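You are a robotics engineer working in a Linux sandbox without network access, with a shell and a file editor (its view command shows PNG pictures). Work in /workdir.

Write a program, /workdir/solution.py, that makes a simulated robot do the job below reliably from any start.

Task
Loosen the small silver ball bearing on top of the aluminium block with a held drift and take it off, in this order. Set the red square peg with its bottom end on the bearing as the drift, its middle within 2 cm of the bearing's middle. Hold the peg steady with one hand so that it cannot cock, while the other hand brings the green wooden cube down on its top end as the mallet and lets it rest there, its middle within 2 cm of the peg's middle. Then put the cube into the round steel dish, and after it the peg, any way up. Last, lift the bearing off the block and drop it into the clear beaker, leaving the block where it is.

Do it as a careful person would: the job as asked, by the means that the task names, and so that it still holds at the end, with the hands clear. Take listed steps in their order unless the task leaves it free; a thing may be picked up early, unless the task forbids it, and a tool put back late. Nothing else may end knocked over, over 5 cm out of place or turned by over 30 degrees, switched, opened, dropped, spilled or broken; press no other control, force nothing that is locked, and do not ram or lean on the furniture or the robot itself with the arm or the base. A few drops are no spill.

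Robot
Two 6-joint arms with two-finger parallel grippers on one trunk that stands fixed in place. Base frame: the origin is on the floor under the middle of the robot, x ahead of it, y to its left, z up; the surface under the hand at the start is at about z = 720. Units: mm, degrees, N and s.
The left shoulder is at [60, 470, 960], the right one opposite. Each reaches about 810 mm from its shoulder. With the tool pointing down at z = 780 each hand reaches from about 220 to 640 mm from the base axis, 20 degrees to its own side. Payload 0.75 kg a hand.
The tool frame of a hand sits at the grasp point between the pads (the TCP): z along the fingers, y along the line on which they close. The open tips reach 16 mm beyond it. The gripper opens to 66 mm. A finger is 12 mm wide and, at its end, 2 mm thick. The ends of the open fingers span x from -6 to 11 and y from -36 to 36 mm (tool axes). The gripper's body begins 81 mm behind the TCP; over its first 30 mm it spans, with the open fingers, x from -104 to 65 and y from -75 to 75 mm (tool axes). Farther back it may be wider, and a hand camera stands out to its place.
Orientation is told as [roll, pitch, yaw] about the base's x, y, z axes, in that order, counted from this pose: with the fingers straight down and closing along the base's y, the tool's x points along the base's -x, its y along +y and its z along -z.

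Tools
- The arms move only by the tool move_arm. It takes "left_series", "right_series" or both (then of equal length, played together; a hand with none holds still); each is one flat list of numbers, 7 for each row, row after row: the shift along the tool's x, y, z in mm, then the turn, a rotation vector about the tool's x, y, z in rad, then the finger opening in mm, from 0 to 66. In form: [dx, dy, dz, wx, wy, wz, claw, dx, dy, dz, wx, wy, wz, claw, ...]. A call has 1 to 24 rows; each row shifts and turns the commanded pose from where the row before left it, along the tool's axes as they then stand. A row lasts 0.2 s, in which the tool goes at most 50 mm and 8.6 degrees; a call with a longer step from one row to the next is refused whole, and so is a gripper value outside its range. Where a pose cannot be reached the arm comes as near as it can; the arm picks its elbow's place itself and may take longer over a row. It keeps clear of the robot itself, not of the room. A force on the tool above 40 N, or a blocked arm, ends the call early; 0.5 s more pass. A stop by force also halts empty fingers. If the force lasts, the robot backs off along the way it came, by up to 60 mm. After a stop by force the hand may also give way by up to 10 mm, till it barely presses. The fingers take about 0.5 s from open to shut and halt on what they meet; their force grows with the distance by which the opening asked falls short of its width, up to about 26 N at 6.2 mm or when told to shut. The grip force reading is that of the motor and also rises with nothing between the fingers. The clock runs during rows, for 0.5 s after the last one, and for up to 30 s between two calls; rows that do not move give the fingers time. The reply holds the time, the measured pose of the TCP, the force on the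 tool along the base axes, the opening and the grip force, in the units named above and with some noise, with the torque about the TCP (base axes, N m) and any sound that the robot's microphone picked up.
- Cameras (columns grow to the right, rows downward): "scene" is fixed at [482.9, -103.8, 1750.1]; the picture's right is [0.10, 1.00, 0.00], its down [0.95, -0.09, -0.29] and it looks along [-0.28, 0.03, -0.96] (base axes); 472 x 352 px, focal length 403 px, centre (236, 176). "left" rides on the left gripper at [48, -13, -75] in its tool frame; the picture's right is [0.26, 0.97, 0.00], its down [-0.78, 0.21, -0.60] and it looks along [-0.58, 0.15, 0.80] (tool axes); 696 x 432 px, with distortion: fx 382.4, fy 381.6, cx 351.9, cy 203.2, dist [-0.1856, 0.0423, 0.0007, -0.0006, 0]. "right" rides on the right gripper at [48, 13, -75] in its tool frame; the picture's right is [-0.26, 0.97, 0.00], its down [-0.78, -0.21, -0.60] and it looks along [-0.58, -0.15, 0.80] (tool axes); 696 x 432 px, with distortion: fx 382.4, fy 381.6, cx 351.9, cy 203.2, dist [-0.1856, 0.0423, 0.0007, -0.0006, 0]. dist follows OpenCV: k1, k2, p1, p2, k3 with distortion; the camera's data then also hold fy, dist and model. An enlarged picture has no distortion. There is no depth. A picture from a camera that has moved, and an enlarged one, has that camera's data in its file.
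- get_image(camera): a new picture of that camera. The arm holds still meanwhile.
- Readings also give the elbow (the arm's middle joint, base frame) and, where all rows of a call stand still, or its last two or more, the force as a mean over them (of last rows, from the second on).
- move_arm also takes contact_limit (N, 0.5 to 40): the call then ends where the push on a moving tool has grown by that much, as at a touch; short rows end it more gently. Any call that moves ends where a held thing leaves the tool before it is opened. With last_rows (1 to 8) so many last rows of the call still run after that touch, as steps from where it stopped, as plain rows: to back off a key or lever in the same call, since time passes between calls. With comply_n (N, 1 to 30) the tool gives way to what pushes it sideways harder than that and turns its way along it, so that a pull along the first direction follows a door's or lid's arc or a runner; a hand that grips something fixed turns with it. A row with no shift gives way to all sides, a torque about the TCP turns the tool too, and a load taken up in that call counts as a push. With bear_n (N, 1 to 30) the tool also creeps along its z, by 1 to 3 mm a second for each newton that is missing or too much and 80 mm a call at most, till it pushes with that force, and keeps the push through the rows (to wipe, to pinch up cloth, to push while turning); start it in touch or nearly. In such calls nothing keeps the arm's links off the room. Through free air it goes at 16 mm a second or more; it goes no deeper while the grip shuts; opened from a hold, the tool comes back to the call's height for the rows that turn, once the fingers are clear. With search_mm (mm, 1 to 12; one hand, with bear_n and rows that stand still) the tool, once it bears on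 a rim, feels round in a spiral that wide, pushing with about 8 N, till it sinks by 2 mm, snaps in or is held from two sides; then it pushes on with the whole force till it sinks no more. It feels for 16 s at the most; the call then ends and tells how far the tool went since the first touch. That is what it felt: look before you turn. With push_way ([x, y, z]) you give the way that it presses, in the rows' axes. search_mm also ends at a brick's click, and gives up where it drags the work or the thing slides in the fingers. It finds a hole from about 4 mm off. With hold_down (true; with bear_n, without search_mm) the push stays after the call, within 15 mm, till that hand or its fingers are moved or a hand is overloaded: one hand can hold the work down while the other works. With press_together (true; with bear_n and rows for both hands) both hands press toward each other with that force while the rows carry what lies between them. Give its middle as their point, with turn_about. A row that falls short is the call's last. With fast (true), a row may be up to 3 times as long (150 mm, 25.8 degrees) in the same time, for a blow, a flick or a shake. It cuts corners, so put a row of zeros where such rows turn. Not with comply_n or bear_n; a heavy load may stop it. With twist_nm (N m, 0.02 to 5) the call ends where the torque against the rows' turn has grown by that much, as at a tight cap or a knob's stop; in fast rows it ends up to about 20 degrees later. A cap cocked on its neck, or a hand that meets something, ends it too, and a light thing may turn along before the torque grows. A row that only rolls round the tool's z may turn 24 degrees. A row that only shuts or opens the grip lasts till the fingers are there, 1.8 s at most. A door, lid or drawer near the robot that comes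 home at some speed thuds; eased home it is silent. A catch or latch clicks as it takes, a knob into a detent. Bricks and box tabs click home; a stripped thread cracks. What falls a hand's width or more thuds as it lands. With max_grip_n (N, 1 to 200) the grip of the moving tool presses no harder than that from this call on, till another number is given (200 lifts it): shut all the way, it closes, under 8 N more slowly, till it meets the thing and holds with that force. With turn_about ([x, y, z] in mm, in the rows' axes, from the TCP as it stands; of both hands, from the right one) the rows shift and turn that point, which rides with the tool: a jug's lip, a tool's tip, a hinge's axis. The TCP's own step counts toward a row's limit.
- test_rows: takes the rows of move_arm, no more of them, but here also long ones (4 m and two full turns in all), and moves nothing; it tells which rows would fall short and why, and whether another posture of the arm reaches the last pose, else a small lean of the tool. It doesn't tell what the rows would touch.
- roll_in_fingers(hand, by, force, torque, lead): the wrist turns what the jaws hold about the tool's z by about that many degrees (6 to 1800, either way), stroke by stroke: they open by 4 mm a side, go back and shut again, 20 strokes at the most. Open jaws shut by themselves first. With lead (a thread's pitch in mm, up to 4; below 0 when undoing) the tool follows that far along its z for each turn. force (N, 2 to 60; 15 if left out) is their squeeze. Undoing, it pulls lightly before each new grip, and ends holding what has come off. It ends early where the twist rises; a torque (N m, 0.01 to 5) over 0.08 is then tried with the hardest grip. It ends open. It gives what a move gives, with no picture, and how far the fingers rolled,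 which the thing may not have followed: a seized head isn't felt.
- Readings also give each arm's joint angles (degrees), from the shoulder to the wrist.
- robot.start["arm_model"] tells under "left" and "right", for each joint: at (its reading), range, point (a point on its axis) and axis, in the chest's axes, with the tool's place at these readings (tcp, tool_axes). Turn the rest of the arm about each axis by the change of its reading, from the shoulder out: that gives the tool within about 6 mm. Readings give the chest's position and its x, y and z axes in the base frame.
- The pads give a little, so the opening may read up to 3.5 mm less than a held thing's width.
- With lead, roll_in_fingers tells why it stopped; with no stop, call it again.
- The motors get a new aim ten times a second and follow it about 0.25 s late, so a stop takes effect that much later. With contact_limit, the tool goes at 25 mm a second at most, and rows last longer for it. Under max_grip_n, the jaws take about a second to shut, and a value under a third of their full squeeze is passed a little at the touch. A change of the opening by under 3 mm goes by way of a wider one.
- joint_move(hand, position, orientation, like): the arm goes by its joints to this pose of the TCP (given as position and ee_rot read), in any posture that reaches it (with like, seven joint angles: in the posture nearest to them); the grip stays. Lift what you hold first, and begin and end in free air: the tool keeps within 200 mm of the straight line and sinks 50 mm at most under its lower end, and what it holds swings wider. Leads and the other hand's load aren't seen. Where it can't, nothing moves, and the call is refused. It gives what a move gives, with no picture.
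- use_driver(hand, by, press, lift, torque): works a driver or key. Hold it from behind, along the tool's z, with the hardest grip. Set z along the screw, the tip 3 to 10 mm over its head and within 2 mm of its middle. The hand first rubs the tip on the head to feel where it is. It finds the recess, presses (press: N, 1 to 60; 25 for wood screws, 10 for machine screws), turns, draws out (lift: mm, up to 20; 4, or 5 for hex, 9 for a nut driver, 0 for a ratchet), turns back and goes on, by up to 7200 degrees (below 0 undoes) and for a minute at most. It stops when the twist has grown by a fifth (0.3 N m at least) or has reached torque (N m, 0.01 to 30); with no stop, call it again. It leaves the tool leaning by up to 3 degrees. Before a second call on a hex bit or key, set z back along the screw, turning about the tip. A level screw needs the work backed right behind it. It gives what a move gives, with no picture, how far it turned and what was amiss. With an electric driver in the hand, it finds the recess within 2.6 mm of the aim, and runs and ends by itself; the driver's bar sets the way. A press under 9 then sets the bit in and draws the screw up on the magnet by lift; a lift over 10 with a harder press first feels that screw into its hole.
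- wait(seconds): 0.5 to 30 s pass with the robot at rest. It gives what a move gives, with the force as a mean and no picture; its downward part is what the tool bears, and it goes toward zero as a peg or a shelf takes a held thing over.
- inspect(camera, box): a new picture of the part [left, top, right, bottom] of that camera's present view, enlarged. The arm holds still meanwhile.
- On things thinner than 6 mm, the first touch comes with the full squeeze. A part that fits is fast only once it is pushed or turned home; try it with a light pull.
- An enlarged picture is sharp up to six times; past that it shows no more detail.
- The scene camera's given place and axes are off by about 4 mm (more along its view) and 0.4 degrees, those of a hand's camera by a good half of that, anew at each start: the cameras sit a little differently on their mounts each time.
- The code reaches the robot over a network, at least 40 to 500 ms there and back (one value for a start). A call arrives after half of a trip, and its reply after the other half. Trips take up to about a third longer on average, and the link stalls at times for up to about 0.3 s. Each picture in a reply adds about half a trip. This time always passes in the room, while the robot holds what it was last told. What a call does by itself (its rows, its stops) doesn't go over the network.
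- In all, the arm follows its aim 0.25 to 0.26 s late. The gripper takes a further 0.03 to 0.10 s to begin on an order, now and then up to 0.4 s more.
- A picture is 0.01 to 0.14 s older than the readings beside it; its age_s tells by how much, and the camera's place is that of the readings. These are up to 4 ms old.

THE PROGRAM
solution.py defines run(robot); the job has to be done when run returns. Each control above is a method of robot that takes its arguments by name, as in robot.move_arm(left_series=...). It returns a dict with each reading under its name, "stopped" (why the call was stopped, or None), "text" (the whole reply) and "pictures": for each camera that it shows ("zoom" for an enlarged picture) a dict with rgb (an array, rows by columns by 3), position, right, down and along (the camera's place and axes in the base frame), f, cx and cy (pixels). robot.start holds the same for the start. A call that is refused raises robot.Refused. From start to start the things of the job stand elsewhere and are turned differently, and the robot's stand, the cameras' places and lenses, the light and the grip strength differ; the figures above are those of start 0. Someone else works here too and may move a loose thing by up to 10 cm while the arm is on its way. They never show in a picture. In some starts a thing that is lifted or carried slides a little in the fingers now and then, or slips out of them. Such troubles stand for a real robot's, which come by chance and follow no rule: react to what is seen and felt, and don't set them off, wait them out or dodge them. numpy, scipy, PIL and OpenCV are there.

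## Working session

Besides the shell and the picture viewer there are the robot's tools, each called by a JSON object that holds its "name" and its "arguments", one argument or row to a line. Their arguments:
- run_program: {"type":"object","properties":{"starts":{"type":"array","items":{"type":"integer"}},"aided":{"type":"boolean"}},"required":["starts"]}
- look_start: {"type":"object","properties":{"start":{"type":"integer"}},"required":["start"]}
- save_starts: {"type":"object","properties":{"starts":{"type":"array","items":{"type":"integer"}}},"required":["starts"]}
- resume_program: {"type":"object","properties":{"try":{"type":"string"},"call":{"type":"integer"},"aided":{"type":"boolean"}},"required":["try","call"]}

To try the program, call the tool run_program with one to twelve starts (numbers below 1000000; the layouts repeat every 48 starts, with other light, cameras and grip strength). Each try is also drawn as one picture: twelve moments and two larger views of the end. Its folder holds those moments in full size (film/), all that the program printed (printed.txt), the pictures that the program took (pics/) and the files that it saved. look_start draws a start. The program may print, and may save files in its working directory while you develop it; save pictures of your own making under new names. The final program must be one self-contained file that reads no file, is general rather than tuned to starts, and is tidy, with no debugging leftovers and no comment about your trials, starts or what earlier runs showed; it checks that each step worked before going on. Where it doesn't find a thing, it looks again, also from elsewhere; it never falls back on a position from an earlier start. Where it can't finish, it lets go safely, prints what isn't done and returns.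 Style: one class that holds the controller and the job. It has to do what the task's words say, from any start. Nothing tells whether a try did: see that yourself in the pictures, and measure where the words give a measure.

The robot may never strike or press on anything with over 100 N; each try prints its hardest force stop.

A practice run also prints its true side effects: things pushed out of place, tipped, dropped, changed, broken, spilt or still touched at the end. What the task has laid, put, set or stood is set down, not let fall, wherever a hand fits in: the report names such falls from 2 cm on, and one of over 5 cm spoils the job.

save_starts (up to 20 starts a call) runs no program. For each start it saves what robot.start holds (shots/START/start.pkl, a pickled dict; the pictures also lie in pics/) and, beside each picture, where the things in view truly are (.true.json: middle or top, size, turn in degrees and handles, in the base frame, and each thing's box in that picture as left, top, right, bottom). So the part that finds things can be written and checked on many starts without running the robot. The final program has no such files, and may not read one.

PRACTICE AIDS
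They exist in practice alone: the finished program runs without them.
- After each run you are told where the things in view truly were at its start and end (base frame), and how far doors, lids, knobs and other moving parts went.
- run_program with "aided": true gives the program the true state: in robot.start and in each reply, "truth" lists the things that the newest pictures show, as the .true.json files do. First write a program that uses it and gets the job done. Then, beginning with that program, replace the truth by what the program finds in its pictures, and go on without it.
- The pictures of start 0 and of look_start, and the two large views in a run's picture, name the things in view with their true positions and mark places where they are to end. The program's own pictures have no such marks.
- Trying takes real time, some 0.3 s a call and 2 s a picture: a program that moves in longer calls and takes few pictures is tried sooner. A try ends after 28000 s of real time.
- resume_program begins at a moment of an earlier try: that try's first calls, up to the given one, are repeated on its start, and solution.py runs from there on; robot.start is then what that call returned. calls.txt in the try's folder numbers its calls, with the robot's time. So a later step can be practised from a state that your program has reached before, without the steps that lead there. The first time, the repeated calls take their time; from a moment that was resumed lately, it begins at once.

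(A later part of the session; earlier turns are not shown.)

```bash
        if not {name, support} <= set(self.standing()):
            return False
        T = self.where(name)
        gap = T[2, 3] - half_height(name, T[:3, :3]) - self.surface(support)
        return self.over(T[:3, 3], support) and -4 < gap < (12 if support in WALL else 4)

    def supports(self, name):
        """What a thing may be found on or in, the topmost first."""
        possible = {'cube': ('peg', 'bearing', 'block', 'dish'), 'peg': ('bearing', 'block', 'dish', 'beaker'),
                    'bearing': ('block', 'dish', 'beaker')}.get(name, ())
        return [support for support in possible if support in self.standing()]

    # ---------------------------------------------------------------- seeing

    def photograph(self, camera, box=None):
        if box is None:
            picture = self.robot.get_image(camera=camera)['pictures'][camera]
        else:
            picture = self.robot.inspect(camera=camera, box=box)['pictures']['zoom']
        return self.view_of(camera, picture)

    @staticmethod
    def view_of(camera, picture):
        return SimpleNamespace(
            camera=camera, rgb=picture['rgb'], size=np.array(picture['rgb'].shape[1::-1]),
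            focal=np.array([picture['f'], picture.get('fy', picture['f'])]),
            centre=np.array([picture['cx'], picture['cy']]),
            dist=picture.get('dist', np.zeros(5)), cache={})

    def enlarge(self, camera, name, point):
        """An enlarged picture round a point, or None if the camera doesn't see there."""
        view = self.view_of(camera, self.robot.start['pictures'][camera])
        local = apply(inverse(self.eye(camera)), point[None])[0]
        if not in_picture(view, local):
            return None
        half_rows = max((SIZE[name].max() / 2 + 28) * view.focal[0] / local[2], view.size[1] / 12)
        half = np.minimum(half_rows * view.size / view.size[1], view.size / 2)
        middle = np.clip(project(view, local), half, view.size - half)
        return self.photograph(camera, np.concatenate([middle - half, middle + half]).astype(int).tolist())

    def blockers(self, name, camera, q=None):
        """The spheres and boxes that may hide a thing, with the camera's arm at q."""
        spheres, boxes = [], [(other, self.where(other)) for other in self.standing()]
        for hand in HANDS:
            joints = q if hand == camera and q is not None else self.q[hand]
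            T = self.tool(hand, joints)
            fingers = finger_spheres(self.width[hand])
            spheres.append(np.column_stack([apply(T, fingers[:, :3]), fingers[:, 3]]))
            if hand != camera:
                centres, radii = self.arm_spheres(hand, joints)
                spheres.append(np.column_stack([centres, radii]))
            if self.load[hand]:
                boxes.append((self.load[hand], T @ self.estimate(self.load[hand])))
        if name == 'fingers':
            spheres = [np.zeros((0, 4))]
        return np.concatenate(spheres), [box for box in boxes if box[0] not in (name, 'beaker')]

    @staticmethod
    def hidden(points, eye, blockers):
        """Which of the points the blockers hide from the eye."""
        spheres, boxes = blockers
        length = np.linalg.norm(points - eye, axis=1)
        rays, offsets = (points - eye) / length[:, None], spheres[:, :3] - eye
        along = rays @ offsets.T
        miss = np.sum(offsets ** 2, 1) - along ** 2
        hidden = np.any((miss < (spheres[:, 3] + 0.006 * along) ** 2)
                        & (along > 0) & (along < length[:, None]), 1)
        for name, T in boxes:
            start, ends = apply(inverse(T), eye[None]), apply(inverse(T), points)
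            if name == 'dish':
                share = (SIZE[name][2] / 2 - ends[:, 2:]) / (start[:, 2:] - ends[:, 2:])
                crossing = ends + share * (start - ends)
                inside = [np.linalg.norm(p[:, :2], axis=1) < 70 for p in (ends, crossing)]
                hidden |= (share[:, 0] > 0.02) & (inside[0] != inside[1])
                continue
            half = SIZE[name] / 2 + [0.7, 0.7, 0]
            a, b = (-half - start) / (ends - start + 1e-9), (half - start) / (ends - start + 1e-9)
            enter, leave = np.minimum(a, b).max(1), np.maximum(a, b).min(1)
            hidden |= (enter < leave) & (enter > 0) & (enter < 1 - 3 / length)
        return hidden

    def edges(self, view, name, T, eye, blockers):
        """The part of a thing's outline that should show, for its pose T from the camera."""
        points, directions, normals, kinds = outline(name, inverse(T)[:3, 3], self.width.get(view.camera))
        local = apply(T, points)
        shown = in_picture(view, local)
        if blockers:
            walls = [('dish', eye @ T)] if name == 'dish' else []
            shown &= ~self.hidden(apply(eye, local), eye[:3, 3], (blockers[0], blockers[1] + walls))
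        pixels = project(view, local)
        across = unit(project(view, apply(T, points + 0.2 * directions)) - pixels)[:, ::-1] * [1, -1]
        outward = project(view, apply(T, points + 0.2 * normals)) - pixels
        across *= np.where(np.sum(across * outward, 1, keepdims=True) < 0, -1, 1)
        return SimpleNamespace(
            points=points[shown], pixels=pixels[shown], normals=across[shown], kinds=kinds[shown],
            count=np.sum(shown & (kinds != CREASE)), share=shown[kinds != CREASE].mean(),
            scale=view.focal[0] / np.linalg.norm(T[:3, 3]))

    def refine(self, view, name, guess, x, spread, eye, blockers):
        """Fit the outline to the picture from the nudge x on; spread is the nudge's prior."""
        prior = np.linalg.inv(spread)
        for stage in (4, 3, 2, 1.5, 1, 1):
            edges = self.edges(view, name, nudge(guess, x), eye, blockers)
            if edges.count < 8:
                return None
            slack = max(0.8, edges.scale * (0.9 if name in WALL else 0.3))
            reach = np.ceil(max(2 * slack, min(stage * edges.scale, 3 * stage)) + 0.5)
            offsets, clarity = nearest_edges(view, edges, reach)
            J = np.einsum('ni,nij->nj', edges.normals, pixel_motion(view, nudge(guess, x), edges.points))
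            start, misfit = x, offsets
            for _ in range(4):
                weights = clarity / (1 + (misfit / max(slack, reach / 2.5)) ** 2) ** 2
                weights *= min(1, 40 / len(weights)) / (0.7 * slack) ** 2
                information = J.T @ (J * weights[:, None]) + prior
                x = np.linalg.solve(information, J.T @ (weights * (offsets + J @ start)))
                misfit = offsets - J @ (x - start)
        agreement = (clarity * np.exp(-0.5 * (misfit / slack) ** 2))[edges.kinds != CREASE]
        return SimpleNamespace(guess=guess, nudge=x, cov=np.linalg.inv(information), edges=edges,
                               quality=agreement.sum() / (edges.count + 3), surprise=x @ prior @ x)

    def match(self, view, name, guesses, spread):
        """The best fit of a thing near any of the guessed poses from the camera, or None."""
        eye, blockers = self.eye(view.camera), self.blockers(name, view.camera)
        starts = []
        for guess in guesses:
            edges = self.edges(view, name, guess, eye, blockers)
            if edges.count < 8:
                continue
            J = pixel_motion(view, guess, edges.points).mean(0)
            scatter = J @ spread @ J.T + np.eye(2)
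            reach = int(min(3.5 * np.sqrt(scatter.diagonal().max()), 130))
            for score, shift in sweep(view, edges, reach, 4):
                pull = np.linalg.solve(scatter, shift)
                starts.append((score - 0.008 * shift @ pull, guess, spread @ J.T @ pull))
        starts.sort(key=lambda start: -start[0])
        fits = [self.refine(view, name, guess, x, spread, eye, blockers)
                for score, guess, x in starts[:4] if score > starts[0][0] - 0.15]
        return max((fit for fit in fits if fit), key=lambda fit: fit.quality - 0.005 * fit.surprise, default=None)

    def recognise(self, view, name, play=np.zeros(6)):
        """Fit a thing where it is believed to be, give or take play, and learn from the fit.

        Returns True if it is there, False if not, and None if too little of it would show.
        """
        def relative():
            thing = self.tool(view.camera) if name == 'fingers' else self.where(name)
            return inverse(self.eye(view.camera)) @ thing
        guess = relative()
        if guess[2, 3] < 30:
            return None
        edges = self.edges(view, name, guess, self.eye(view.camera), self.blockers(name, view.camera))
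        if edges.share < 0.3 or edges.count < 14 or (name == 'bearing' and edges.scale < 0.9):
            return None
        cov = self.cov.copy()
        if name in SIZE:
            cov[self.slot[name], self.slot[name]] += np.diag(np.square(play))
        J = self.sensitivity(relative)
        spread = J @ cov @ J.T + fit_noise(name, guess)
        fit = self.match(view, name, [guess], spread)
        if not fit or fit.quality < GOOD_FIT or fit.surprise > 25:
            return False
        gain = cov @ J.T @ np.linalg.inv(spread)
        self.mean += gain @ fit.nudge
        cov -= gain @ (spread - fit.cov) @ gain.T
        self.cov = (cov + cov.T) / 2
        return True

    def look(self, hand, aim=None):
        """Look with a hand's camera, at the aim last; tells for each thing whether it is there."""
        view = self.photograph(hand)
        held, seen = self.load[hand], {}
        if not held and hand != self.holder:
            self.recognise(view, 'fingers')
        if held in BOXES:
            seen[held] = (self.recognise(view, held, [1, 0.1, 1, 0.5, 1.5, 0.3])
                          or self.recognise(view, held, [7, 0.5, 7, 3, 12, 2]))
        for name in sorted(self.standing(), key=lambda name: name == aim):
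            seen[name] = self.recognise(view, name, [0.2, 0.2, 0, 0, 0, 0.2])
        if seen.get(aim) is False:
            seen[aim] = self.recognise(view, aim, [6, 6, 0.5, 0.5, 0.5, 8])
        return seen

    def sightings(self, view, name):
        """The few places on the table or on a support that look most like the thing."""
        eye = self.eye(view.camera)
        tiles = [(np.array([x, y]), 'table') for x in range(210, 751, 60) for y in range(-510, 511, 60)]
        tiles += [(self.where(support)[:2, 3], support) for support in self.supports(name)]
        found = []
        for (xy, support), R in itertools.product(tiles, resting_orientations(name, 22.5)):
            T = inverse(eye) @ pose(np.append(xy, self.surface(support) + half_height(name, R)), R)
            if not in_picture(view, T[:3, 3]):
                continue
            edges = self.edges(view, name, T, eye, None)
            if edges.count < 14:
                continue
            (score, shift), = sweep(view, edges, int((50 if support == 'dish' else 38) * edges.scale), 1)
            J = pixel_motion(view, T, np.zeros((1, 3)))[0, :, :3] @ eye[:2, :3].T
            found.append((score, (eye @ T)[:3, 3] + np.append(np.linalg.solve(J, shift), 0)))
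        places = []
        for _, point in sorted(found, key=lambda entry: -entry[0]):
            if len(places) < 4 and all(np.linalg.norm(point - place) > 45 for place in places):
                places.append(point)
        return places

    def resting_poses(self, name, eye, point):
        """The poses in which the thing could rest on the line of sight through a point."""
        poses = []
        for R in resting_orientations(name, 10):
            for support in self.supports(name) + ['table']:
                height = self.surface(support) + half_height(name, R)
                centre = eye + (point - eye) * (height - eye[2]) / (point[2] - eye[2])
                if support == 'table' or self.over(centre, support):
                    poses.append(pose(centre, R))
                    break
        return np.array(poses)

    def examine(self, camera, name, point):
        """Look closely for a thing round a point, and take up its pose if it is there."""
        view = self.enlarge(camera, name, point)
        if view is None:
            return False
        eye = self.eye(camera)
        to_camera = np.kron(np.eye(2), eye[:3, :3].T)
        for play in ([12, 12, 1, 1, 1, 8], [12, 12, 8, 12, 12, 12]):
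            guesses = inverse(eye) @ self.resting_poses(name, eye[:3, 3], point)
            spread = to_camera @ np.diag(np.square(play)) @ to_camera.T + fit_noise(name, guesses[0])
            fit = self.match(view, name, guesses, spread)
            if fit and fit.quality > GOOD_FIT + 0.1:
                break
        else:
            return False
        T = eye @ nudge(fit.guess, fit.nudge)
        if play[3] > 1 and name in ('cube', 'peg'):
            self.restart(name, T, [10, 10, 8, 10, 10, 10])
        else:
            poses = self.resting_poses(name, eye[:3, 3], T[:3, 3])
            centre = poses[apart(poses, T)[1].argmin(), :3, 3]
            self.restart(name, pose(centre, levelled(name, T[:3, :3])), [10, 10, 0.5, 0.3, 0.3, 10])
        if not self.recognise(view, name):
            del self.base[name]
        return name in self.base

    def find(self, camera, name):
        """Search a camera's whole picture for a thing."""
        former = self.where(name)[:3, 3] if name in self.base else None
        self.base.pop(name, None)
        if former is None and name == 'bearing' and 'block' in self.base:
            former = self.where('block')[:3, 3] + 26 * UP
        if former is not None and self.examine(camera, name, former):
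            return True
        places = self.sightings(self.photograph(camera), name)
        return any(self.examine(camera, name, place) for place in places)
E
cat > dev/tfind.py <<'E'
import sys,glob,pickle,time; sys.path[:0]=['/workdir','/workdir/dev']
import numpy as np, cv2, job
from job import *
from fit0 import truth
from mont import mont
np.set_printoptions(precision=1,suppress=True,linewidth=200)
class Fake:
    def __init__(s,L):
        s.L=L; s.start=dict(L[1]['reply']); s.start['pictures']={**L[2]['reply']['pictures'],**L[8]['reply']['pictures'],**L[9]['reply']['pictures']}; s.n=0
    def get_image(s,camera): return {'pictures':s.start['pictures']}
    def inspect(s,camera,box):
        s.n+=1; p=s.start['pictures'][camera]; m=(np.array(box[:2])+box[2:])/2
        for e in s.L[3:8]:
            z=e['reply']['pictures']['zoom']; c=(np.array([236,176])-[z['cx'],z['cy']])/z['f']*p['f']+[p['cx'],p['cy']]
            if np.abs(c-m).max()<14: return e['reply']
        k=472/(box[2]-box[0]); z=dict(p,f=p['f']*k,cx=(p['cx']-box[0])*k,cy=(p['cy']-box[1])*k,rgb=cv2.resize(p['rgb'][box[1]:box[3],box[0]:box[2]],(472,352),interpolation=cv2.INTER_CUBIC))
        return {'pictures':{'zoom':z}}
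def draw(view,fit):
    im=view.rgb.copy()
    if fit:
        for p in fit.edges.pixels: cv2.circle(im,(int(p[0]*16),int(p[1]*16)),20,(0,255,255),-1,cv2.LINE_AA,4)
    return im
class Dbg(Job):
    def match(s,view,name,g,spread):
        f=super().match(view,name,g,spread); s.fits.append((name,round(f.quality,2) if f else None)); s.ims.append(draw(view,f)); return f
if __name__=='__main__':
  fs=sorted(glob.glob('/workdir/runs/01[01]_start*/log.pkl'))
  for f in fs[int(sys.argv[1]):int(sys.argv[2])]:
    s=int(f.split('start')[1].split('/')[0]); tr=truth(s); r=Fake(pickle.load(open(f,'rb'))); j=Dbg(r); j.ims=[]; o=f'{s} '; t0=time.time()
    for n in SIZE:
        j.fits=[]; ok=j.find('scene',n)
        o+=f'| {n[:4]} '+(str((j.where(n)[:3,3]-tr[n][:3,3]).round(0).astype(int)) if ok else 'NO')+' '+','.join(str(q) for _,q in j.fits)
    print(o,f'{time.time()-t0:.0f}s',flush=True)
  mont(j.ims[:20],'/workdir/dev/m.png',5,330,246)
E
export OMP_NUM_THREADS=1 OPENBLAS_NUM_THREADS=1; python3 dev/tfind.py 0 9 & python3 dev/tfind.py 9 18; wait
```

```text
[-119.9 -404.7 1670.9] [ 705.8  654.5 2106.5]
[-47.5 -14.7   0.   28.1  -0.2  79.2 -47.5] [6.340e+01 4.000e+01 0.000e+00 1.087e+02 1.000e-01 1.128e+02 6.330e+01]
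[260.7  10.8 999.2] [ 431.9  739.2 1107.9] [[ 306.1  739.2 1067. ]
 [ 322.9  722.1 1047.3]
 [ 335.1  703.2 1000.1]]
[ 260.7 -470.8  999.4] [ 404.6  -53.3 1117. ]Traceback (most recent call last):
  File "/workdir/dev/tfind.py", line 31, in <module>
    j.fits=[]; ok=j.find('scene',n)
                  ~~~~~~^^^^^^^^^^^
  File "/workdir/job.py", line 785, in find
    return any(self.examine(camera, name, place) for place in places)
  File "/workdir/job.py", line 785, in <genexpr>
    return any(self.examine(camera, name, place) for place in places)
               ~~~~~~~~~~~~^^^^^^^^^^^^^^^^^^^^^
  File "/workdir/job.py", line 760, in examine
    fit = self.match(view, name, guesses, spread)
  File "/workdir/dev/tfind.py", line 25, in match
    f=super().match(view,name,g,spread); s.fits.append((name,round(f.quality,2) if f else None)); s.ims.append(draw(view,f)); return f
  File "/workdir/job.py", line 656, in match
    eye, blockers = self.eye(view.camera), self.blockers(name, view.camera)
                                           ~~~~~~~~~~~~~^^^^^^^^^^^^^^^^^^^
  File "/workdir/job.py", line 583, in blockers
    centres, radii = self.arm_spheres(hand, joints)
                     ^^^^^^^^^^^^^^^^
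AttributeError: 'Dbg' object has no attribute 'arm_spheres'
Traceback (most recent call last):
  File "/workdir/dev/tfind.py", line 31, in <module>
    j.fits=[]; ok=j.find('scene',n)
                  ~~~~~~^^^^^^^^^^^
  File "/workdir/job.py", line 785, in find
    return any(self.examine(camera, name, place) for place in places)
  File "/workdir/job.py", line 785, in <genexpr>
    return any(self.examine(camera, name, place) for place in places)
               ~~~~~~~~~~~~^^^^^^^^^^^^^^^^^^^^^
  File "/workdir/job.py", line 760, in examine
    fit = self.match(view, name, guesses, spread)
  File "/workdir/dev/tfind.py", line 25, in match
    f=super().match(view,name,g,spread); s.fits.append((name,round(f.quality,2) if f else None)); s.ims.append(draw(view,f)); return f
  File "/workdir/job.py", line 656, in match
    eye, blockers = self.eye(view.camera), self.blockers(name, view.camera)
                                           ~~~~~~~~~~~~~^^^^^^^^^^^^^^^^^^^
  File "/workdir/job.py", line 583, in blockers
    centres, radii = self.arm_spheres(hand, joints)
                     ^^^^^^^^^^^^^^^^
AttributeError: 'Dbg' object has no attribute 'arm_spheres'
```

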